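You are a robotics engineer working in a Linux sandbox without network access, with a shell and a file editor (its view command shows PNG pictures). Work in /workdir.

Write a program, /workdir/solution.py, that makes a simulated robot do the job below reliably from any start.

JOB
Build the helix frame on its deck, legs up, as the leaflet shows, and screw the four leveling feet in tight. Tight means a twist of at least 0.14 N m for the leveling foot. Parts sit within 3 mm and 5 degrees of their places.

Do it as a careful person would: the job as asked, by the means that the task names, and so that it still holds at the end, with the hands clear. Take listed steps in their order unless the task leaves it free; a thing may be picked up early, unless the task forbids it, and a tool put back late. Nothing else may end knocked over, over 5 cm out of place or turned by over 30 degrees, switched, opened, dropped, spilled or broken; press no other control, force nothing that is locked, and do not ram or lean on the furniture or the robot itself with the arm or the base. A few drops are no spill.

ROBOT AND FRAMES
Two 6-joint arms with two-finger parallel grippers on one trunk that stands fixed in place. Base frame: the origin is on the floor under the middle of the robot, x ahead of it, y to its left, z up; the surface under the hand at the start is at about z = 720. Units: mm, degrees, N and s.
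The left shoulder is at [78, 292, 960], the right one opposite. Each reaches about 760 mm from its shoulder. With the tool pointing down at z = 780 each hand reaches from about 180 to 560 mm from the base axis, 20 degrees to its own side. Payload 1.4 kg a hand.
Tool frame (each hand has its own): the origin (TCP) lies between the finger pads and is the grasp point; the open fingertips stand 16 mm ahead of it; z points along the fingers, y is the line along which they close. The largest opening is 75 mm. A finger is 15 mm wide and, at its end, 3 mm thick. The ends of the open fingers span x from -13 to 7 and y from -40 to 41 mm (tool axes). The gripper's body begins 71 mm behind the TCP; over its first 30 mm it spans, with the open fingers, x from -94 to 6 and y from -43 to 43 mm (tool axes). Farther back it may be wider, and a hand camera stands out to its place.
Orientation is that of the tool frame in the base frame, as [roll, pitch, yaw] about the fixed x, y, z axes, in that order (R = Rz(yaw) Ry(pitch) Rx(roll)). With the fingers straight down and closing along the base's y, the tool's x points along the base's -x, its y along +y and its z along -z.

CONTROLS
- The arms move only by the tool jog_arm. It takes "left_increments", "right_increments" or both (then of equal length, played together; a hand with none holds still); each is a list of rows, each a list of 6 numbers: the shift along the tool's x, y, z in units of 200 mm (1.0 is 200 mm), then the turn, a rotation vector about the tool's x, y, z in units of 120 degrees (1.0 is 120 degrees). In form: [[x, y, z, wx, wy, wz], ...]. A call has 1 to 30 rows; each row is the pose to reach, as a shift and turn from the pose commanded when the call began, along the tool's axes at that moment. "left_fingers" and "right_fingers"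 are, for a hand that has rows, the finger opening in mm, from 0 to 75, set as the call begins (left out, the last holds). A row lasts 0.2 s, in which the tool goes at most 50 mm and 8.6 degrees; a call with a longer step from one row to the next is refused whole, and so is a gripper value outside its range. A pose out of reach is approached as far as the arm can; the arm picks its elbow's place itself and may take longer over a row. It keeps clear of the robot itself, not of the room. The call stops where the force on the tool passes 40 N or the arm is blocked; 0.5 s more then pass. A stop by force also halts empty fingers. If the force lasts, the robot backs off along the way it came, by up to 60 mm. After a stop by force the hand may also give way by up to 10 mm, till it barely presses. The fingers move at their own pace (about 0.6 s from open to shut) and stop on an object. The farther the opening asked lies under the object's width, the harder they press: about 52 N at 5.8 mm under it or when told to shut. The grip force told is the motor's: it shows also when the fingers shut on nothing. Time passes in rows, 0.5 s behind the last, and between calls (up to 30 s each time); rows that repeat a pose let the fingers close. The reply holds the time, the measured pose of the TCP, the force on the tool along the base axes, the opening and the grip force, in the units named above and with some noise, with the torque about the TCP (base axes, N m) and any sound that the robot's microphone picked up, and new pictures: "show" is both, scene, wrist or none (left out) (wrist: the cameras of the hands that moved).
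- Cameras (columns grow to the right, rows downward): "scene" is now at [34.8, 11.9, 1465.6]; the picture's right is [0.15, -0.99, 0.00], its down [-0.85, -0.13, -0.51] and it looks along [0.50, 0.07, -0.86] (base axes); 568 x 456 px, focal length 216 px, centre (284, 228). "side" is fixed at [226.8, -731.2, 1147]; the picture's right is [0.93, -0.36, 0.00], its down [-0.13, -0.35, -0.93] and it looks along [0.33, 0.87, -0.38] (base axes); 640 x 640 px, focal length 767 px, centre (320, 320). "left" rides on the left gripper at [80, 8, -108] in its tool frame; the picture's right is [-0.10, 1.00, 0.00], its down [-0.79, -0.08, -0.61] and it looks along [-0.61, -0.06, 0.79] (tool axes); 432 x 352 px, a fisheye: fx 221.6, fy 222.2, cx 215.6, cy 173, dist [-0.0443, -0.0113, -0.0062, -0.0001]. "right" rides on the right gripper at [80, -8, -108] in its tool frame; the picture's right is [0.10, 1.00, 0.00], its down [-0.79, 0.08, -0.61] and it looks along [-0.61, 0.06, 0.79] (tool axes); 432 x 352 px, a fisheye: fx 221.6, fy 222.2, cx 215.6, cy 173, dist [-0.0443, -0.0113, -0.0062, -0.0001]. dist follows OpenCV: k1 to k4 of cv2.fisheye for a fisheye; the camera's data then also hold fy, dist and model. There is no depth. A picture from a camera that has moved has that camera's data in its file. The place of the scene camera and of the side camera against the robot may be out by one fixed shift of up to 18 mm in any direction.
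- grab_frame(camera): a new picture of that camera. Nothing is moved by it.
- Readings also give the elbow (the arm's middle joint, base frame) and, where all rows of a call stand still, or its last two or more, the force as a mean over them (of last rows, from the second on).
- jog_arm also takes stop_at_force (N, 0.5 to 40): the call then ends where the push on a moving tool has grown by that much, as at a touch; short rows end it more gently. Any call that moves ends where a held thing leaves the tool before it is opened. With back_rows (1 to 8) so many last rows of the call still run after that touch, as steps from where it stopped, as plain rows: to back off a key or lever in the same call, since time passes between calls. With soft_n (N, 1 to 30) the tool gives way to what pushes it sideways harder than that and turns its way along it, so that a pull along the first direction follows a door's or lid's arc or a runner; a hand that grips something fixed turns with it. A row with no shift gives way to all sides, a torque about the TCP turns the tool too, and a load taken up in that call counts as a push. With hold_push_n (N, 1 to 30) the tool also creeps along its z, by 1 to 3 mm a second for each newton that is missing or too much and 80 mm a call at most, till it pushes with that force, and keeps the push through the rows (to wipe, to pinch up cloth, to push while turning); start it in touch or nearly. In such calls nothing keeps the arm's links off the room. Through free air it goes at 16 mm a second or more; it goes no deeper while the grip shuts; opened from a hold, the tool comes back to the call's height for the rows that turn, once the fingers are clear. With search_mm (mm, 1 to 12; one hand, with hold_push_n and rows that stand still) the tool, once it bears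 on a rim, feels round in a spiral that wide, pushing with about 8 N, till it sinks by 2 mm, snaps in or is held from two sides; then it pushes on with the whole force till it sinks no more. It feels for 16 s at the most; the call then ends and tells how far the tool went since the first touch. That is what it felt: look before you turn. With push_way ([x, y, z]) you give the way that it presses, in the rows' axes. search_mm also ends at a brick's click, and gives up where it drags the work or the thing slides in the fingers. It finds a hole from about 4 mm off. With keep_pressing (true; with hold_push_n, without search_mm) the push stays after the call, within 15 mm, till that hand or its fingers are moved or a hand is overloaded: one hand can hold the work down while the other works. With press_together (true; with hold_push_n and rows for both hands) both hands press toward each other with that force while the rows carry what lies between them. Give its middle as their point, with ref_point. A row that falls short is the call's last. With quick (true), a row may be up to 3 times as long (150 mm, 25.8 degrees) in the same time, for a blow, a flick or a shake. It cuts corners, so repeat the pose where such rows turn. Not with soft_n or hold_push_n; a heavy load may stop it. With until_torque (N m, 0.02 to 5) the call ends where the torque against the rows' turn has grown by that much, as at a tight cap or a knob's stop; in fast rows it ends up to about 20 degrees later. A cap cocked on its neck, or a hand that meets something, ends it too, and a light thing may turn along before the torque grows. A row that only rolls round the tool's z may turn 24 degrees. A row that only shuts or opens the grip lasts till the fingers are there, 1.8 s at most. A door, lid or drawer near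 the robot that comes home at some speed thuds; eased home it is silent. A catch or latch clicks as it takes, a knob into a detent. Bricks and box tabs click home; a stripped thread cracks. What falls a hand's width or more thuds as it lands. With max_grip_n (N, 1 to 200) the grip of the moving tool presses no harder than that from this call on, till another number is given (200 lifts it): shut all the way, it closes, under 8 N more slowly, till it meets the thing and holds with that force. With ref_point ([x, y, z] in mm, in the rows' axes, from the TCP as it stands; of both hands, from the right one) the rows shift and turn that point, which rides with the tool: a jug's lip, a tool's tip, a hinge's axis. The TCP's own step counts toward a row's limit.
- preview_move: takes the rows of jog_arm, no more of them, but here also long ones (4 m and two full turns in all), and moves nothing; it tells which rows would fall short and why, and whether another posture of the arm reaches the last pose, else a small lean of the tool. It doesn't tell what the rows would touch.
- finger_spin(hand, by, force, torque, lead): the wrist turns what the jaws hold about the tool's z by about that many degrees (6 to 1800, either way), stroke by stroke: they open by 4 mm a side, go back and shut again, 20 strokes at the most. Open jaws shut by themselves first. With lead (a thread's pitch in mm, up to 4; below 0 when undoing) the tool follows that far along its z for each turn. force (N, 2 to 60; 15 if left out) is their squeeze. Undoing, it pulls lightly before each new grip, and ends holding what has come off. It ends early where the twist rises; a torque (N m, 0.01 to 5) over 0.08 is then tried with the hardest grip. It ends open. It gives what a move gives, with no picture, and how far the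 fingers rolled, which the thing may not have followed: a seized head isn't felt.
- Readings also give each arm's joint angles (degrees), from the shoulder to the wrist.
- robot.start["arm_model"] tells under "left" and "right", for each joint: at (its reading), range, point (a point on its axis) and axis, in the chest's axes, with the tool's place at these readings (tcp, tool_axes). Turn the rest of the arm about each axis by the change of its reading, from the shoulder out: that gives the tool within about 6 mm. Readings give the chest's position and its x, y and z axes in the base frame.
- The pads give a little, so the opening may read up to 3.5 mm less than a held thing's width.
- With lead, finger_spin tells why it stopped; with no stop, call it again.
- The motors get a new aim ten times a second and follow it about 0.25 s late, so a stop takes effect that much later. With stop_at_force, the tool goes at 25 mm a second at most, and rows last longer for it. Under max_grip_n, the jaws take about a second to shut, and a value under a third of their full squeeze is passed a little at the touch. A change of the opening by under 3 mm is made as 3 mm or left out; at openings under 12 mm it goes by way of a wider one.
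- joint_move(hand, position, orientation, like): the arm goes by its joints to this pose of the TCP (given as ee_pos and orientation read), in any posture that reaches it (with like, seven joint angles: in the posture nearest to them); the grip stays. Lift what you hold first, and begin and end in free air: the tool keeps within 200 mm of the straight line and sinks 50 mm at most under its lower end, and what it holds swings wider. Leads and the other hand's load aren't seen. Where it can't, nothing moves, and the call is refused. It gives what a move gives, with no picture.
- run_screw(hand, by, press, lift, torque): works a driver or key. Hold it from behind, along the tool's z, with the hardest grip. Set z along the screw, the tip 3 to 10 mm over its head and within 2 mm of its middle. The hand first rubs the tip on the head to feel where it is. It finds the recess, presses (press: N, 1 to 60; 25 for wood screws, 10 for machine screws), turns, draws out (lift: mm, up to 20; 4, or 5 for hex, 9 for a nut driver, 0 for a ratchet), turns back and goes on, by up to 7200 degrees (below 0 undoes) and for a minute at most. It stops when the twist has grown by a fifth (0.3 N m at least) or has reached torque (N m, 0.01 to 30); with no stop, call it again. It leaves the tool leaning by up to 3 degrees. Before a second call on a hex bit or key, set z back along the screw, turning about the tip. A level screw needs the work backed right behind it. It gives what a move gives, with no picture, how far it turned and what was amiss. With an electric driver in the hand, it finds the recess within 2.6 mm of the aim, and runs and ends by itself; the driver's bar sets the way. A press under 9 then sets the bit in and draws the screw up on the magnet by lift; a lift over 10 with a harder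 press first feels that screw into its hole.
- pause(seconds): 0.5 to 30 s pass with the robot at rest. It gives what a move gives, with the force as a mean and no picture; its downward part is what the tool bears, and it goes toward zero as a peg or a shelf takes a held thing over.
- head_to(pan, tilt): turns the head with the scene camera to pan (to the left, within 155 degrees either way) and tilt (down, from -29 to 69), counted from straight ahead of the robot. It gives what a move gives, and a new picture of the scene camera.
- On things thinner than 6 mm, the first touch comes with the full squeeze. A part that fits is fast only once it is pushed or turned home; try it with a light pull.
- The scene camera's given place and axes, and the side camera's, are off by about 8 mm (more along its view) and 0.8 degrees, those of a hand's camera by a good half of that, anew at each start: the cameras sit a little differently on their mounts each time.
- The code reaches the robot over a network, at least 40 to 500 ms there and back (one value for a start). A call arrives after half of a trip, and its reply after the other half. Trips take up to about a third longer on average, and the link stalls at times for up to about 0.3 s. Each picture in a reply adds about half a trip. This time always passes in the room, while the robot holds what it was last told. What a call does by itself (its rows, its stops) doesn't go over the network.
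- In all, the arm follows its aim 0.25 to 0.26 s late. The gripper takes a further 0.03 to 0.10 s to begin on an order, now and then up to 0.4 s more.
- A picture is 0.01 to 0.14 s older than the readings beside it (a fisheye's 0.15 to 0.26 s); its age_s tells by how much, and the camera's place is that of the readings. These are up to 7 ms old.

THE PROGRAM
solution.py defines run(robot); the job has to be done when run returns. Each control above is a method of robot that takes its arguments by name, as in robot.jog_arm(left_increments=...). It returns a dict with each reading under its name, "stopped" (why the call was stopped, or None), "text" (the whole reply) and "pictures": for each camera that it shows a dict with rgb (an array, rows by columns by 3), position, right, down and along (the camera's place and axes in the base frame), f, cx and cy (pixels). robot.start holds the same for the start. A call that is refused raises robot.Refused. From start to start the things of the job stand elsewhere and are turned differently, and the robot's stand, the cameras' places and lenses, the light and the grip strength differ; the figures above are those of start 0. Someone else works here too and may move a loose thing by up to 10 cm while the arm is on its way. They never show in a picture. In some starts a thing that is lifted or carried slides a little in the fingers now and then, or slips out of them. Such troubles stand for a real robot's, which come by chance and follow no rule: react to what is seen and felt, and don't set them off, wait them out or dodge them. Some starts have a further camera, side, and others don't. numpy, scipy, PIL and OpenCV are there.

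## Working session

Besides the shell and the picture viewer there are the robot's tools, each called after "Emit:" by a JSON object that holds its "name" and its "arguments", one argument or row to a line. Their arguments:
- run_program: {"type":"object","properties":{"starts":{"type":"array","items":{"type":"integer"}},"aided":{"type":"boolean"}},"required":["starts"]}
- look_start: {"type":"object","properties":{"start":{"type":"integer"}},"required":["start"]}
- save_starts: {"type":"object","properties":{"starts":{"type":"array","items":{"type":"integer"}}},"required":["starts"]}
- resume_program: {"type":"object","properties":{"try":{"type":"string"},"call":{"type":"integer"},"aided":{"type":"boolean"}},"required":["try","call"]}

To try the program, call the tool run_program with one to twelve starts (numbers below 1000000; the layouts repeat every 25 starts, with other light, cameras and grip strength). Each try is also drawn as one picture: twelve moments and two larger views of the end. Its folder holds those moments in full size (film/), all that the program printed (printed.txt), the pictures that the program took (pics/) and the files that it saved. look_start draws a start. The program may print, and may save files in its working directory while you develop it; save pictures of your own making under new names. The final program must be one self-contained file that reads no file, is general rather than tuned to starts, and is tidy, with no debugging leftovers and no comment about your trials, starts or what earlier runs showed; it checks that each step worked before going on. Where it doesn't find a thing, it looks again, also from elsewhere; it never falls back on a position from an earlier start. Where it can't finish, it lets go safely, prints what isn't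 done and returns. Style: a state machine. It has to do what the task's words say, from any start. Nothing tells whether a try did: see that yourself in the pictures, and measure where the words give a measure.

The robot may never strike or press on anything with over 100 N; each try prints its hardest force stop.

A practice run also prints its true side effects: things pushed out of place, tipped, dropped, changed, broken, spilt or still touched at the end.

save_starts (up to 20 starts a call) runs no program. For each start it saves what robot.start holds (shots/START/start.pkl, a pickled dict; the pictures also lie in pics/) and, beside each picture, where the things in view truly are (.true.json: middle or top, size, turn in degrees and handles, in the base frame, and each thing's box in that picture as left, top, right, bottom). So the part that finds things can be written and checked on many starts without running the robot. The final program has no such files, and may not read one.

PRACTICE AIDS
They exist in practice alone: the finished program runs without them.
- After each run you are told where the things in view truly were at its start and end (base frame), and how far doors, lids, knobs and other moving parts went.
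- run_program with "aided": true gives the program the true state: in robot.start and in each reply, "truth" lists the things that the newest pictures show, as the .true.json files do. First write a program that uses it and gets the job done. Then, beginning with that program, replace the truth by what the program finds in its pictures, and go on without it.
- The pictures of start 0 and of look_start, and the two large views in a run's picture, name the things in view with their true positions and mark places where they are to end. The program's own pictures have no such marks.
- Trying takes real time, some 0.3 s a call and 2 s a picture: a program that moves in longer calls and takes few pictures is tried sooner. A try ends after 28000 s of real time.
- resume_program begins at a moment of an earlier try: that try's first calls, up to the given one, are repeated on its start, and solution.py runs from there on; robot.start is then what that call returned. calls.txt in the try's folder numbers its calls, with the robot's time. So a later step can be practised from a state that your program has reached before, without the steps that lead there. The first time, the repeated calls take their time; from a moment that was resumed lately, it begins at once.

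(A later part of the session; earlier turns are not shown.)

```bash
        world, route, part = self.world, self.route, self.route.part
        hand, kind = part.parent, KINDS[part.kind]
        score, like = self.planner.puts(hand, part, route.stop, self.planner.relief(), inv(part.pose)[None])
        if score[0] < NEVER / 2:
            raise Setback(f"the {part.kind} can't be seated as it lies in the fingers",
                          self.put_back if part.kind == "foot" else self.hand_over)
        self.like, before = kind.turns[like[0]], part.pose
        self.park(other(hand))
        self.travel(hand, shift(z=kind.lift) @ world.frame("deck") @ self.seat_pose(part, route.stop) @ inv(part.pose), show=True)
        self.check_hold(part, True)
        if max(map(norm, gap(before, part.pose).reshape(2, 3))) > 6:
            raise Setback(f"the {part.kind} has slid in the fingers", self.bring)
        return self.seat

    def seat(self):
        """Lowers the part, feeling its way past each ledge on which it may catch."""
        part = self.route.part
        arm, steps = self.arms[part.parent], ledges(part.kind, self.route.stop)
        arm.reach(self.over_seat(steps[0][1], steps[0][0] + 10), 2.5, 2, show=True)
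        self.check_hold(part, False)
        home = all(self.pass_ledge(level, offset) for level, offset in steps)
        if home:
            self.shake(arm.line(self.over_seat(np.zeros(3), -6), 2.5))
        self.world.loosen("deck", (1.5, 1.5, 0.4))
        self.look(arm.hand)
        if home and self.height() < max(3.5, 0.4 * steps[-1][0]):
            return self.let_go
        arm.slide(shift(z=KINDS[part.kind].lift - self.height()) @ arm.tool, 4)
        self.check_grip(arm.hand)
        raise Setback(f"the {part.kind} didn't go home", self.bring)

    def over_seat(self, offset, height, yaw=0.0):
        """The tool's pose at which the held part is this far beside and above its seat."""
        part = self.route.part
        place = shift(*offset + height * EZ) @ self.seat_pose(part, self.route.stop) @ turn(z=yaw)
        return self.world.frame("deck") @ place @ inv(part.pose)

    def height(self):
        return self.misfit(self.route.part, self.route.stop)[:, 2].max()

    def shake(self, poses):
        arm = self.arms[self.route.part.parent]
        poses = poses + poses[-1:] * (len(poses) % 2)
        arm.play(arm.shaken(poses + poses[-1:], [1.6] * len(poses) + [0]))
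        self.check_grip(arm.hand)

    def pass_ledge(self, level, offset):
        """Goes down past a ledge: straight, then rubbing in a spiral or hopping to where the opening is likeliest."""
        part, seat = self.route.part, self.route.stop
        arm = self.arms[part.parent]
        if self.height() > level + 12:
            arm.reach(self.over_seat(offset, level + 9), 2.5, 2, show=True)
            self.look(arm.hand)
        if self.height() > level - 4:
            self.shake([self.over_seat(offset, h) for h in np.arange(min(self.height(), level + 5), level - 8.1, -1.1)])
        chances = np.exp(-(PROBES ** 2).sum(1) / 6)
        aim = bias = np.zeros(3)
        for attempt in range(8):
            top = self.height()
            if top < level - 3.5:
                return True
            if attempt % 3 == 0 and part.kind != "foot":
                turns = zip(np.linspace(2, 5, 23), np.arange(23) * 0.8 + attempt)
                self.shake([self.over_seat(offset + radius * np.array([math.cos(a), math.sin(a), 0]), top - 3.5, 0.6 * math.sin(2.3 * a))
                            for radius, a in turns] + [self.over_seat(offset, h) for h in np.linspace(top - 4, level - 8, 5)])
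                continue
            landed = self.misfit(part, seat).mean(0) * (1, 1, 0) - offset
            chances = chances * (1 - 0.7 * np.exp(-((PROBES - landed) ** 2).sum(1) / 2.5))
            bias, aim = np.clip(bias + 0.3 * (aim - landed), -3, 3), PROBES[chances.argmax()]
            arm.settle(self.over_seat(offset + aim + bias, top + 5), show=attempt % 3 == 1)
            if attempt % 3 == 1:
                self.world.loosen("deck", (1.5, 1.5, 0.4))
                self.check_hold(part, False)
            self.shake([self.over_seat(offset + aim + bias, h) for h in np.arange(top + 4, level - 7.1, -1.1)])
        return self.height() < level - 3.5

    def let_go(self):
        """Opens the fingers, draws back and checks that the part stands in its seat."""
        world, route, part = self.world, self.route, self.route.part
        arm, kind = self.arms[part.parent], KINDS[part.kind]
        arm.relax()
        arm.grip(part.width + 16)
        part.parent, part.pose, part.seat = "deck", self.seat_pose(part, route.stop), route.stop
        part.shunned, route.hand = 0.0, arm.hand
        arm.slide(shift(z=kind.lift) @ arm.tool, show=True)
        world.loosen("deck", (1, 1, 0.3))
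        if not self.sight(arm.hand, part):
            return self.look_again
        if abs(self.misfit(part, route.stop)).max() > 4:
            raise Setback(f"the {part.kind} isn't home", self.choose)
        if part.kind != "leg":
            part.pose = self.seat_pose(part, route.stop)
        if route.stop != route.seat:
            return self.choose
        return self.screw if part.kind == "foot" else self.tick

    def tick(self):
        self.route.part.done, self.setbacks = True, 0
        print(f"{self.route.part.kind} {self.route.seat + 1} is in place")
        return self.choose

    # ------------------------------------------------------------ screwing

    def screw(self):
        """Brings a hand over a foot that stands in its leg."""
        foot = self.route.part
        hand, tilt, yaws = self.planner.stroke(foot)
        if hand is None:
            raise Setback("no hand can turn the foot", self.survey)
        self.turner = Turner(self.arms[hand], foot, self.leg_in(foot.seat), tilt, yaws)
        self.park(other(hand))
        self.travel(hand, self.turner.tool(40), 50, True)
        if not self.look(hand, {self.turner.leg: IN_SEAT["leg"]}).sound:
            raise Setback("the deck is not where it was", self.survey)
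        self.arms[hand].settle(self.turner.tool(6))
        return self.spin

    def regrip(self, yaw, force):
        turner, arm = self.turner, self.turner.arm
        turner.go_back(yaw)
        self.world.loosen("deck", (1, 1, 0.3))
        self.look(arm.hand, {turner.leg: np.array(IN_SEAT["leg"]) / 2})
        if norm(gap(arm.tool, turner.tool())[:3]) > 2:
            arm.reach(turner.tool(), 2, 2)
        arm.grip(0, max_grip_n=force)
        self.wind(0)

    def wind(self, by):
        turner = self.turner
        if by:
            turner.turn(by)
        if not turner.grips:
            turner.release()
            turner.arm.slide(shift(z=45) @ turner.arm.tool)
            self.world.loosen("deck", (4, 4, 1))
            raise Setback("the fingers are off the foot", self.screw)

    def spin(self):
        """One stroke with a light grip, which slips when the foot is snug; near the thread's end in small steps."""
        turner, foot, snug = self.turner, self.turner.foot, False
        if foot.turned > 2.5 * TURNS:
            raise Setback("the foot doesn't get tight", self.give_up)
        self.regrip(turner.yaws[0], 15)
        while turner.yaw > turner.yaws[-1] + 6 and not snug:
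            by = min(np.clip(TURNS - 100 - foot.turned, 12, 120), turner.yaw - turner.yaws[-1])
            self.wind(by)
            snug = turner.strain > 0.11 + 0.003 * turner.tilt
            turner.idling += [turner.strain + np.median(turner.idling)] * (not snug)
        turner.release()
        return self.tighten if snug else self.spin

    def tighten(self):
        """Turns on with a hard grip, in steps that the wrist's give takes up, till the twist is ample."""
        turner, foot, felt = self.turner, self.turner.foot, 0.0
        self.regrip(turner.yaws[len(turner.yaws) // 4], 55)
        last = max(turner.yaw - 40, turner.yaws[-1])
        while turner.yaw > last and felt < 0.45:
            self.wind(2.5)
            felt = felt + turner.strain - 0.15 if turner.strain > 0.15 else 0.0
        turner.release()
        if felt < 0.45:
            return self.spin
        turner.arm.slide(shift(z=45) @ turner.arm.tool, show=True)
        foot.pose = shift(z=-THREAD) @ self.seat_pose(foot, foot.seat)
        self.world.loosen("deck", (3, 3, 1))
        seen = self.sight(turner.arm.hand, foot)
        if foot.turned < TURNS - 150 and not (seen and self.misfit(foot, foot.seat)[0, 2] < 2.5 - THREAD):
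            raise Setback("the foot is stiff, but not down", self.screw)
        return self.tick

    # ------------------------------------------------------------ mishaps and the end

    def recover(self):
        """Lifts the hands clear and looks everything over again."""
        for hand, arm in self.arms.items():
            if arm.tool[2, 3] < 930:
                arm.slide(shift(z=50) @ arm.tool, fingers=None if self.world.held(hand) else max(arm.opening, 30))
        return self.survey

    def give_up(self):
        return self.put_back if any(self.world.held(hand) for hand in HANDS) else self.finish

    def finish(self):
        for hand in HANDS:
            self.park(hand)
        return self.report

    def report(self):
        missing = {name: len(kind.seats) - sum(part.done for part in self.parts(name)) for name, kind in KINDS.items()}
        undone = ", ".join(f"{count} x {name}" for name, count in missing.items() if count)
        print(f"not done: {undone}" if undone else "the frame is built and its feet are tight")


def run(robot):
    Job(robot).run()
E
python3 - <<'E'
from sub import sub
sub('mock.py','''    def observe(self,views,free=None,wide=False):''','''    def measure(self,views,free=None,wide=False):''',
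'World.observe=observe','World.measure=measure;World.accept=lambda s,f:f',
"return types.SimpleNamespace(camera=camera)","return types.SimpleNamespace(camera=camera,pose=self.frame(camera+' camera'))",
'''        return [planar(*t['centre'],t['yaw']*1.0)@turn(y=t['tilt'])@shift(z=6 if t['tilt']!=48 else 3) for t in things(M[0].layout) if 'foot' in t['name']]
''','''        W=M[0].job.world;F=M[0].job.parts('foot')
        if F: M[0].feet=[W.pose(f) for f in F if f.seat is None and f.parent not in HANDS] or M[0].feet
        else: M[0].feet=getattr(M[0],'feet',None) or [planar(*t['centre'],t['yaw']*1.0)@turn(y=t['tilt'])@shift(z=6 if t['tilt']!=48 else 3) for t in things(M[0].layout) if 'foot' in t['name']]
        return M[0].feet
''',
"G['fit_lying_foot']=lambda v,r,c,sp:(min(feet(),key=lambda p:norm(p[:3,3]-c)),1.)",'''def lying(v,r,c,sp):
        P=min(feet(),key=lambda p:norm(p[:3,3]-c)).copy();t=np.degrees(np.arccos(P[2,2].clip(-1,1)))
        if 100<t<115:
            P=aligned(P,unit(unit(P[:3,2]*(1,1,0))-.07*EZ));P[:3,3]=resting(r)(P[None,:3,3],P[None,:3,2])[0][0]
        return P,1.
    G['fit_lying_foot']=lying''',
"screw finish set_down inspect'","screw finish set_down inspect search'",
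"M[0].state=name;M[0].turned=0","M[0].state=name;M[0].turned=0",
"'p' if r.passed else","'t' if r.rest is not None else 'p' if r.passed else",
"if not x.endswith('in place') and","if not x.endswith(('in place','anew')) and")
sub('spy.py','''_oo=World.observe''','''_oo=World.measure;_oa=World.accept''',
'''def _observe(self,views,free=None,wide=False):
    h=views[0].camera;b=inv(self.frame('deck'))@self.frame(h+' camera');old={i:i.pose for i in free or {}}
''','''def _measure(self,views,free=None,wide=False):
''','''    f=_oo(self,views,free,wide)
''','''    f=_oo(self,views,free,wide);f.free=free;f.wide=wide;f.prev=_TR.get('prev');_TR['prev']=(_n(),[round(f.amount[i]) for i in free or {}]);return f
def _accept(self,f):
    views,free=f.views,f.free
    h=views[0].camera;b=inv(self.frame('deck'))@self.frame(h+' camera');old={i:i.pose for i in free or {}}
    _oa(self,f)
''',"'ok' if f.sound else 'UNSOUND',","'W'*f.wide,'ok' if f.sound else 'UNSOUND',",
"for i in free or {}])\n    return f\nWorld.observe=_observe","for i in free or {}],*([f'vs {_TR[\"prev\"][1]}' if not f.wide else f'vs {f.prev[1]}'] if free and _TR['prev'][0]==_n() and (f.prev or [0])[0]==_n() or free and not f.wide and _TR['prev'][1]!=[round(f.amount[i]) for i in free] else []))\n    return f\nWorld.measure=_measure;World.accept=_accept",
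'''def _pull(self,edge):
    r=_op(self,edge);log('  pull',edge,''','''def _pull(self):
    r=_op(self);log('  pull',self.edge,''',
"screw dropped recover give_up finish search set_down inspect'","screw tighten look_again put_back recover give_up finish search set_down inspect'",
"log('  stroke',r[0],r[1],r[2][0],r[2][-1])","log('  stroke',r[0],r[1],r[2][:1],r[2][-1:])",
"log(_n(),'  torque %.2f'%t,","log(_n(),'  torque %.2f'%t,int(_J[0].route.part.turned),",
"if not s.endswith('in place') and not s.startswith(BASES): _print(s[:90])","if s.startswith(('not done','the frame')): _print(s[:90],_TR.get('said',0))\n    elif not s.endswith('in place'): _TR['said']=_TR.get('said',0)+1",
"_oi=Job.__init__","""_ol=locate
def locate(view,base,items):
    r=_ol(view,base,items);log('  locate',base,'%.2f'%r[1]);return r
_oi=Job.__init__""")
s=open('rp.py').read().replace("old=W.observe(V,F,o['wide'])","old=W.accept(W.measure(V,F,o['wide']))").replace("fit=W.observe(V,F,o['wide'])","fit=W.measure(V,F,o['wide'])");open('rp.py','w').write(s)
E
(python3 mock.py 0 1 2 3 4 5 6 7 8 9 10 11 12 > /tmp/m1.txt 2>&1 &  python3 mock.py 13 14 15 16 17 18 19 20 21 22 23 24 > /tmp/m2.txt 2>&1; wait); cat /tmp/m1.txt /tmp/m2.txt | cut -c1-600
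```

```text
0 t=1252 calls=570 pics=287 cpu=15 lL16 lL16 lL16 cL15 cL15 cL15 gRr8 gL16 gR13 gR16 gR16 fL12 fR14 fR16 fR16 {'screw hand': -4} []
1 t=1409 calls=644 pics=329 cpu=26 lLp6 lL14 lL16 cLp5 cL13 cL14 gR13 gR15 gR10 gR16 fRt-5 fRt-6 fR3 fR7 fR14 fR16 {'screw hand': -5} []
2 t=600 calls=333 pics=263 cpu=6 lL6 lL16 lL16 cL10 cL15 {} ['no cross joist can be taken', 'no cross joist can be taken', 'no cross joist can be taken', 'no cross joist can be taken']
3 t=1273 calls=585 pics=288 cpu=14 lR10 lL14 lL15 cLp5 cL13 cL15 gR8 gR13 gR16 gR16 fR10 fR12 fR16 fR16 {'screw hand': -5} []
4 t=614 calls=333 pics=263 cpu=7 lL12 lL14 lL16 cL15 cL16 {'draw_deck limit': 38} ['no cross joist can be taken', 'no cross joist can be taken', 'no cross joist can be taken', 'no cross joist can be taken']
5 t=1502 calls=737 pics=466 cpu=37 lL16 lL16 lL16 cL15 cL15 cL15 gRr8 gL16 gR13 gR15 gR16 fRt0 fRt-0 fR10 fR15 fR16 {'screw hand': -5} ['no foot can be taken', 'no foot can be taken', 'no foot can be taken', 'no foot can be taken']
6 t=1194 calls=547 pics=275 cpu=14 lL11 lL16 lL16 cL12 cL16 cL16 gR10 gR15 gR16 gR16 fR14 fR16 fR16 fR16 {'take hand': -4, 'screw hand': -4} []
7 t=615 calls=334 pics=263 cpu=6 lL15 lL16 lL16 cL15 cL15 {} ['no cross joist can be taken', 'no cross joist can be taken', 'no cross joist can be taken', 'no cross joist can be taken']
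8 t=616 calls=336 pics=263 cpu=7 lL9 lR15 lL16 cL14 cL16 {} ['no cross joist can be taken', 'no cross joist can be taken', 'no cross joist can be taken', 'no cross joist can be taken']
9 t=609 calls=334 pics=263 cpu=6 lR8 lL16 lL16 cL13 cL15 {} ['no cross joist can be taken', 'no cross joist can be taken', 'no cross joist can be taken', 'no cross joist can be taken']
10 t=606 calls=334 pics=263 cpu=6 lR13 lL15 lL16 cL13 cL15 {} ['no cross joist can be taken', 'no cross joist can be taken', 'no cross joist can be taken', 'no cross joist can be taken']
11 t=618 calls=334 pics=263 cpu=7 lL10 lL14 lL16 cL14 cL16 {} ['no cross joist can be taken', 'no cross joist can be taken', 'no cross joist can be taken', 'no cross joist can be taken']
12 t=1207 calls=550 pics=275 cpu=13 lL16 lL16 lL16 cL12 cL15 cL15 gR10 gR13 gR16 gR16 fR14 fR14 fR16 fR16 {'screw hand': -4} []
13 t=611 calls=334 pics=263 cpu=6 lL14 lL16 lL16 cL12 cL15 {} ['no cross joist can be taken', 'no cross joist can be taken', 'no cross joist can be taken', 'no cross joist can be taken']
14 t=1204 calls=548 pics=275 cpu=14 lL15 lL16 lL16 cL12 cL16 cL16 gR10 gR15 gR16 gR16 fR-2 fR11 fR16 fR16 {'screw hand': -4} []
15 t=1348 calls=626 pics=312 cpu=14 lL14 lL16 lL16 cLp5 cL14 cL15 gRr5 gL13 gR15 gR16 gR16 fR4 fR11 fR16 fR16 {'screw hand': -7} []
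16 t=1389 calls=692 pics=438 cpu=30 lL12 lL16 lL16 cL12 cL16 cL16 gR13 gR16 gR16 gR16 fRt-5 fR10 fR14 fR16 {'take hand': -7, 'screw hand': -4} ['no foot can be taken', 'no foot can be taken', 'no foot can be taken', 'no foot can be taken']
17 t=449 calls=264 pics=221 cpu=5 lL12 lL16 {} ['no long joist can be taken', 'no long joist can be taken', 'no long joist can be taken', 'no long joist can be taken']
18 t=1203 calls=548 pics=275 cpu=15 lL12 lL16 lL16 cL14 cL16 cL16 gR10 gR15 gR16 gR16 fR14 fL14 fR14 fR16 {'screw hand': -4} []
19 t=614 calls=333 pics=263 cpu=7 lL15 lL16 lL16 cL15 cL16 {'draw_deck limit': 43} ['no cross joist can be taken', 'no cross joist can be taken', 'no cross joist can be taken', 'no cross joist can be taken']
20 t=1315 calls=607 pics=301 cpu=15 lLp6 lL13 lL16 cLp5 cL13 cL14 gR13 gR15 gR10 gR16 fR12 fR13 fR15 fR16 {'screw hand': -5} []
21 t=557 calls=313 pics=251 cpu=8 lR13 lL16 lL16 cL15 {} ['no cross joist can be taken', 'no cross joist can be taken', 'no cross joist can be taken', 'no cross joist can be taken']
22 t=661 calls=348 pics=268 cpu=7 lR14 lL15 lL16 cLp2 cL15 {} ['no cross joist can be taken', 'no cross joist can be taken', 'no cross joist can be taken', 'no cross joist can be taken']
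23 t=1403 calls=693 pics=438 cpu=33 lL10 lL16 lL16 cL15 cL16 cL16 gR10 gR13 gR16 gR16 fRt-4 fL9 fR12 fR12 {'take hand': -5} ['no foot can be taken', 'no foot can be taken', 'no foot can be taken', 'no foot can be taken']
24 t=632 calls=337 pics=263 cpu=7 lR12 lL14 lL16 cL7 cL15 {'draw_deck limit': 44} ['no cross joist can be taken', 'no cross joist can be taken', 'no cross joist can be taken', 'no cross joist can be taken']
```

```bash
cd /workdir/dev && wc -l src/*.py && cat src/65_plan.py
```

```text
   121 src/10_geom.py
   112 src/20_shape.py
   136 src/25_parts.py
   247 src/30_view.py
    77 src/40_kin.py
   226 src/50_world.py
    70 src/55_survey.py
   138 src/60_arm.py
    31 src/62_relief.py
   136 src/63_feet.py
   308 src/65_plan.py
    45 src/70_screw.py
   626 src/90_job.py
  2273 total
# ---------------------------------------------------------------- how each kind of part is held and where it goes

class Kind:
    """Grasps are tool poses in the part's frame, seats are poses of the part in the deck's frame."""

    def __init__(self, shape, grasps, seats, turns, lift):
        grasps = [g for g in grasps if not within(carry(g[0], BODY_POINTS), shape.boxes, 10).any()]
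        self.shape, self.seats, self.lift = shape, seats, lift
        self.grasps, self.costs, self.widths, self.openings = (np.array(column) for column in zip(*grasps))
        self.turns = np.array([turn(z=angle) for angle in np.arange(turns) * 360 / turns])


def joist_grasps(length):
    return [(down((x, 0, -10), yaw, tilt), 0.05 * max(abs(x) - 25, 0) + 0.08 * abs(tilt), JOIST_WIDTH, 28)
            for x in np.arange(20 - length / 2, length / 2 - 10, 10) for yaw in (0, 180) for tilt in range(-30, 41, 10)
            if length < 300 or min(abs(x - notch) for notch in CROSS_ROWS) > 14]


def leg_grasps():
    return [(down((0, 0, -22), yaw, tilt) @ shift(2, 0, -5), 0.04 * abs(tilt) + 0.002 * tilt ** 2, LEG_WIDTH, 46)
            for yaw in range(0, 360, 90) for tilt in range(-45, 61, 15)]


def head_grasp(yaw, tilt, depth=5.0):
    """A grasp of a foot's head, with the fingertips this far beyond its middle."""
    return down((0, 0, 0), yaw, tilt) @ shift(1.5, 0, depth - 16)


def foot_grasps():
    """The same grasps of head and stud from each of the foot's like turns."""
    heads = [(head_grasp(0, tilt), 0.07 * abs(tilt) + cramped, 2 * HEAD_RADIUS, opening)
             for tilt in range(-90, 91, 15) for opening, cramped in ((46, 0), (39, 4))]
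    studs = [(down((0, 0, -HEAD / 2 - 7), 0, 180 + tilt) @ shift(1, 0, -11.5 + 0.1 * abs(tilt)),
              0.03 * abs(tilt), 2 * STUD_RADIUS, 24) for tilt in range(-50, 51, 10)]
    return [(turn(z=yaw) @ pose, *rest) for yaw in range(0, 360, 15) for pose, *rest in heads + studs]


KINDS = {
    "long joist": Kind(LONG_JOIST, joist_grasps(320), [shift(0, y, FRAME_TOP) for y in LONG_ROWS], 2, 68),
    "cross joist": Kind(CROSS_JOIST, joist_grasps(260), [planar(x, 0, FRAME_TOP, 90) for x in CROSS_ROWS], 2, 68),
    "leg": Kind(LEG, leg_grasps(), [shift(x, y, DECK_TOP + LEG_HEIGHT) for x, y in POCKETS], 4, 60),
    "foot": Kind(FOOT, foot_grasps(), [shift(x, y, DECK_TOP + LEG_HEIGHT + THREAD + HEAD / 2) for x, y in POCKETS], 24, 42),
}

# ---------------------------------------------------------------- planning

NEEDED, PLENTY = 6.0, 16.0  # room of a posture that will just do, and that leaves nothing to wish for
NEVER = -1000.0
STAND_OFF = 55.0  # how far a hand keeps back before it takes a part from the other


def other(hand):
    return HANDS[hand == "left"]


def hand_blocks(opening):
    """Boxes, in the tool's frame, that hold the gripper with its camera."""
    blocks = [box((-94, 6), span(0, 96), (-105, -68)), box((-80, -8), span(0, 72), (-260, -105)),
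              box((66, 110), span(0, 52), (-135, -95)), box((0, 70), span(0, 20), (-126, -106))]
    levels = np.unique(FINGER_POINTS[:, 2])
    for low, high in zip(levels, levels[1:]):
        layer = FINGER_POINTS[(FINGER_POINTS[:, 2] >= low) & (FINGER_POINTS[:, 2] <= high)]
        blocks += [box(layer[:, 0], side * (layer[:, 1] + opening / 2), (low, high)) for side in (1, -1)]
    return np.array(blocks)


def spread_out(spots, ranks, apart, count):
    """The best of these spots that keep apart from each other."""
    chosen = []
    for spot in spots[np.argsort(-ranks)]:
        if len(chosen) < count and all(norm(spot - rival) > apart for rival in chosen):
            chosen.append(spot)
    return chosen


class Route:
    """One way to bring a part nearer to its seat: who takes it and how, and where it goes.

    It may be passed to the other hand, stop in another seat, or be laid down anew in the pose rest.
    """

    def __init__(self, score, part, seat, hand=None, grasp=None, passed=False, stop=None, rest=None):
        self.score, self.part, self.seat, self.hand, self.grasp = score, part, seat, hand, grasp
        self.passed, self.stop, self.rest = passed, seat if stop is None else stop, rest


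class Planner:
    """Chooses hands, grasps and ways from what the world model holds."""

    def __init__(self, world):
        self.world, self.fences, self.edge = world, [], None

    def relief(self, without=()):
        world = self.world
        return Relief([block for item in world.items if item not in without and item.parent not in HANDS and not item.lost
                       for block in carry(world.pose(item), item.shape.blocks)] + self.fences)

    def ease(self, hand, tools, openings, relief, lift):
        """A score for working at each of these tool poses, having come straight down by lift."""
        room = np.minimum(self.world.room(hand, tools), self.world.room(hand, shift(z=lift) @ tools) + 3)
        openings, scores = np.broadcast_to(openings, room.shape), np.full(room.shape, NEVER)
        tips = hand_points(0)[:, 2] > -25
        for opening in np.unique(openings):
            tried = (room > NEEDED) & (openings == opening)
            if tried.any():
                points = carry_all(tools[tried], hand_points(opening))
                free = (relief.above(points[:, tips], 2).min(1) > 2) & (relief.above(points[:, ~tips], 6).min(1) > 7)
                snug = sum(relief.above(points, margin).min(1) < 2 for margin in (6, 12))
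                scores[tried] = np.where(free, np.minimum(room[tried], PLENTY) - 2 * snug, NEVER)
        return scores

    def takes(self, hand, part, pose, relief):
        kind = KINDS[part.kind]
        return self.ease(hand, pose @ kind.grasps, kind.openings, relief, kind.lift)

    def puts(self, hand, part, seat, relief, grasps=None):
        """For each grasp, the score of seating the part, and the best of its like turns."""
        kind = KINDS[part.kind]
        grasps = kind.grasps if grasps is None else grasps
        tools = (self.world.frame("deck") @ kind.seats[seat] @ kind.turns)[:, None] @ grasps
        scores = self.ease(hand, tools, np.median(kind.widths) + 14, relief, kind.lift)
        scores -= 0.2 * np.clip(45 - self.world.spare(hand, tools), 0, 45)  # a stretched arm is less exact
        return scores.max(0), scores.argmax(0)

    def routes(self, parts, seats):
        """The best route for each of these like parts to each of these free seats."""
        kind, world = KINDS[parts[0].kind], self.world
        around = self.relief(parts)
        puts = {(hand, seat): self.puts(hand, parts[0], seat, around)[0] - kind.costs for hand in HANDS for seat in seats}

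        @functools.lru_cache(None)
        def onward(stop, seat):
            start = world.frame("deck") @ kind.seats[stop]
            return max(np.minimum(self.takes(hand, parts[0], start, around) - kind.costs, puts[hand, seat]).max()
                       for hand in HANDS)

        found = {}
        for part in parts:
            relief = self.relief([part])
            for hand in HANDS:
                takes = self.takes(hand, part, world.pose(part), relief) - kind.costs - part.shunned
                direct = {seat: np.minimum(takes, puts[hand, seat]) + 0.01 * (takes + puts[hand, seat]) for seat in seats}
                for seat in seats:
                    options = [found.get((part, seat), Route(NEVER, part, seat)),
                               Route(direct[seat].max(), part, seat, hand, direct[seat].argmax())]
                    hard = options[1].score < 5 and takes.max() > NEVER / 2
                    if hard and part.kind in ("leg", "foot"):
                        options += [Route(min(direct[stop].max(), onward(stop, seat)) - 8, part, seat, hand,
                                          direct[stop].argmax(), stop=stop) for stop in seats if stop != seat]
                    if hard and part.kind != "foot":
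                        score, grasp, _ = self.pair(kind, kind.grasps, kind.widths, takes, puts[other(hand), seat])
                        options.append(Route(score - 8, part, seat, hand, grasp, passed=True))
                    found[part, seat] = max(options, key=lambda route: route.score)
        return found

    def next_route(self, parts, seats):
        """Shares the seats out among the parts, and gives the hardest of the routes that can be gone."""
        found = self.routes(parts, seats)
        count = min(len(parts), len(seats))
        shares = [[found[pair] for pair in zip(some, order)]
                  for some in itertools.combinations(parts, count) for order in itertools.permutations(seats, count)]
        best = max(shares, key=lambda routes: sum(max(route.score, -100) for route in routes))
        for route in sorted(best, key=lambda route: route.score):
            if route.score < -6 and route.part.kind == "foot":
                route = max(route, self.turnover(route.part, seats), key=lambda option: option.score)
            if route.score > NEVER / 2:
                return route
        return None

    def turnover(self, foot, seats):
        """A route on which a foot is laid down anew, nearer to upright, at a spot from which it can be seated."""
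        world, kind, relief = self.world, KINDS["foot"], self.relief([foot])
        pose, best = world.pose(foot), Route(NEVER, foot, None)
        spots = np.dstack([GRID, np.zeros(GRID.shape[:2])])[::5, ::5].reshape(-1, 3)
        spots = spots[(relief.above(spots, 30) > -TABLE - 7) & (spots[:, 0] > self.edge + 60)
                      & (np.linalg.norm(spots - pose[:3, 3] * (1, 1, 0), axis=1) < 220)]

        def by_grasp(scores):
            return scores.reshape(len(kind.turns), -1)

        for hand in HANDS:
            takes = by_grasp(self.takes(hand, foot, pose, relief) - kind.costs - foot.shunned)
            if takes.max() < NEVER / 2 or not len(spots):
                continue
            puts = np.max([by_grasp(self.puts(hand, foot, seat, relief)[0] - kind.costs).max(0) for seat in seats], 0)
            open_ = sum(relief.above(spots, margin) > -TABLE - 25 for margin in (50, 70))
            rank = np.minimum(world.room(hand, np.array([down(spot + (TABLE + 30) * EZ) for spot in spots])), 20) + 5 * open_
            for spot, yaw, tilt in itertools.product(spread_out(spots, rank, 50, 8), range(0, 360, 30), (50, 94, 108)):
                laid = planar(*spot, yaw) @ turn(y=tilt)
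                laid[:3, 3] = resting(relief)(laid[None, :3, 3], laid[None, :3, 2])[0][0] + 2 * EZ
                there = by_grasp(self.takes(hand, foot, laid, relief) - kind.costs)
                first = np.minimum(takes.max(0), there.max(0))
                score = min(first.max(), np.minimum(there.max(0), puts).max() + 4) + 0.1 * first.max() - 0.03 * tilt - 8
                if score > best.score:
                    style = first.argmax()
                    taken, left = (scores[:, style].argmax() * takes.shape[1] + style for scores in (takes, there))
                    best = Route(score, foot, None, hand, taken, rest=laid @ kind.grasps[left] @ inv(kind.grasps[taken]))
        return best

    @staticmethod
    def pair(kind, grasps, widths, gives, gets):
        """The best giving and receiving grasps that leave each other alone, with their score."""
        givers, getters = (np.flatnonzero(scores > NEVER / 2) for scores in (gives, gets))
        scores = np.minimum.outer(gives[givers] + 4, gets[getters]) + 0.1 * np.add.outer(gives[givers], gets[getters])
        wrists = [carry_all(poses, BODY_POINTS[::4]) for poses in (grasps[givers], kind.grasps[getters])]
        apart = distance.cdist(*(w.reshape(-1, 3) for w in wrists)) if scores.size else np.zeros(0)
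        count = len(BODY_POINTS[::4])
        scores[apart.reshape(len(givers), count, len(getters), count).min((1, 3)) < 75] = NEVER
        for at in np.argsort(-scores, axis=None)[:150]:
            i, j = np.unravel_index(at, scores.shape)
            if scores[i, j] < NEVER / 2:
                break
            giver, getter = givers[i], getters[j]
            points = carry(inv(grasps[giver]) @ kind.grasps[getter], hand_points(kind.openings[getter]))
            tips = hand_points(0)[:, 2] > -5
            blocks = hand_blocks(widths[giver] + 8)
            if not within(points[tips], blocks, 1).any() and not within(points[~tips], blocks, 12).any():
                return scores[i, j], giver, getter
        return NEVER, None, None

    def stroke(self, foot):
        """The hand, tilt and yaws, in clockwise order, of the best stroke for turning a foot."""
        centre, relief = shift(*self.world.pose(foot)[:3, 3]), self.relief([foot])
        yaws, best = np.arange(360, -360, -5.0), (NEVER, None, 0, [])
        for hand, tilt in itertools.product(HANDS, (0, 12, 24, 36, 48)):
            tools = centre @ np.array([head_grasp(yaw, tilt, 2.0) for yaw in yaws[:72]])
            labels, count = ndimage.label(np.tile(self.ease(hand, tools, 48, relief, 30), 2) > NEEDED + 1)
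            if count:
                run = yaws[labels == np.bincount(labels)[1:].argmax() + 1]
                best = max(best, (min(len(run) * 5, 200) - 2.0 * tilt, hand, tilt, run), key=lambda entry: entry[0])
        return best[1:]

    def meeting(self, part, giver, given, gotten):
        """A pose of the part in the air at which one hand can hold it by given and the other by gotten."""
        rng, world, relief = np.random.default_rng(0), self.world, self.relief()
        turns = Rotation.random(6000, random_state=1).as_rotvec(degrees=True)
        turns[::2] *= (0.05, 0.05, 1.0)
        places = np.tile(np.eye(4), (len(turns), 1, 1))
        places[:, :3, :3] = Rotation.from_rotvec(turns, degrees=True).as_matrix()
        places[:, :3, 3] = rng.uniform((280, -70, 900), (460, 70, 1040), (len(turns), 3))
        places = places @ shift(*-(given[:3, 3] + gotten[:3, 3]) / 2)
        tools = {giver: places @ given, other(giver): places @ gotten}
        room = np.min([world.room(hand, tools[hand] @ shift(z=-back)) for hand in HANDS for back in (0, STAND_OFF)], 0)
        wrists = {hand: carry_all(tools[hand], np.array([(-44.0, 0, -190)]))[:, 0] for hand in HANDS}
        apart = wrists["left"][:, 1] - wrists["right"][:, 1]
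        scores = np.minimum(room, 20) + 0.05 * np.minimum(apart, 330) - 3 * sum(t[:, 2, 2] for t in tools.values())
        for at in np.argsort(-np.where((room > NEEDED) & (apart > 120), scores, NEVER))[:100]:
            points = np.vstack([carry(places[at], part.shape.skin), *(carry(t[at], hand_points(50)) for t in tools.values())])
            if room[at] > NEEDED and relief.above(points, 20).min() > 25:
                return places[at]
        return None

    def vantage(self, hand, point, far, yaw):
        """A tool pose from which the hand's camera has a clear view of a point, turned by about yaw."""
        away = point[:2] - self.world.chains[hand].base[:2]
        options = list(itertools.product((0, 30, 70), (0, -20, 20, -40, 40), range(-30, 61, 10)))
        tools = np.array([down(point, math.degrees(math.atan2(away[1], away[0])) + yaw + more, tilt)
                          @ shift(0.24 * (far + back) - 80, 0, 108 - 0.97 * (far + back))
                          for back, more, tilt in options])
        clear = self.relief().above(carry_all(tools, hand_points(75)), 16).min(1) > 25
        scores = np.minimum(self.world.room(hand, tools), 12) - abs(np.array(options)) @ (0.05, 0.04, 0.06)
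        return tools[np.where(clear, scores, NEVER).argmax()]

    def way(self, hand, goal, opening):
        """Joint angles that lead to a tool pose over the things on the table and past the other arm."""
        world, relief, start = self.world, self.relief(), self.world.tool(hand)

        def outline(side, gape):
            held = world.held(side)
            return np.vstack([hand_points(gape), *([carry(held.pose, held.shape.skin)] if held else [])])

        def raised(pose, level):
            inward = unit(np.r_[world.chains[hand].base[:2] - pose[:2, 3], 0])
            tries = np.array([shift(*(inward * step + EZ * (level - pose[2, 3]))) @ pose for step in range(0, 160, 20)])
            return tries[np.minimum(world.room(hand, tries), NEEDED).argmax()]

        joints = world.joints(other(hand))
        rival = cKDTree(np.vstack([carry(world.tool(other(hand)), outline(other(hand), world.openings[other(hand)])),
                                   np.linspace(joints[2], joints[3], 10)]))
        points, top, best = outline(hand, opening), max(start[2, 3], goal[2, 3]), (np.inf, None)
        detours = [[], *([raised(pose, top + rise) for pose in (start, goal)] for rise in (0, 35, 80, 130, 190))]
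        detours += [[goal @ shift(z=-90)], [start @ shift(z=-90)]]
        for vias in detours:
            if all(world.room(hand, via) > 0 for via in vias):
                stops = [world.angles[hand]] + [world.readings(hand, pose) for pose in (*vias, goal)]
                path = np.vstack([np.linspace(a, b, 2 + int(abs(b - a).max() / 3.5)) for a, b in zip(stops, stops[1:])])
                swept = carry_all(np.array([world.tool(hand, angles) for angles in path]), points)
                clear = np.minimum(relief.above(swept, 16).min(1), rival.query(swept[:, ::3])[0].min(1) - 25)
                cost = (np.clip(22 - clear, 0, 60) ** 2).sum() + len(path)
                best = min(best, (cost, stops[1:]), key=lambda entry: entry[0])
                if clear.min() > 22:
                    break
        return best[1]

    def pull(self):
        """The shift that brings the deck nearer to the arms, yet well on the table and clear of other things."""
        world = self.world
        deck = world.frame("deck")
        rim = carry(deck, DECK.skin[DECK.skin[:, 2] == 0])
        others = cKDTree(np.vstack([carry(world.pose(item), item.shape.skin)[:, :2] for item in world.items
                                    if item.parent != "deck" and not item.lost]))
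        most, best = deck[0, 3] - max(self.edge + 105, 345), (0.0, np.zeros(3))
        for length, side in itertools.product(np.arange(most, 15, -10), range(-40, 41, 10)):
            way = np.array([-length, side, 0.0])
            gaps = [others.query((rim + way * share)[:, :2])[0].min() for share in np.linspace(0, 1, 12)]
            if min(gaps) > min(gaps[0] - 2, 10):
                best = max(best, (length + 1.5 * min(min(gaps), 18) - 0.3 * abs(side), way), key=lambda entry: entry[0])
        return best[1]
```

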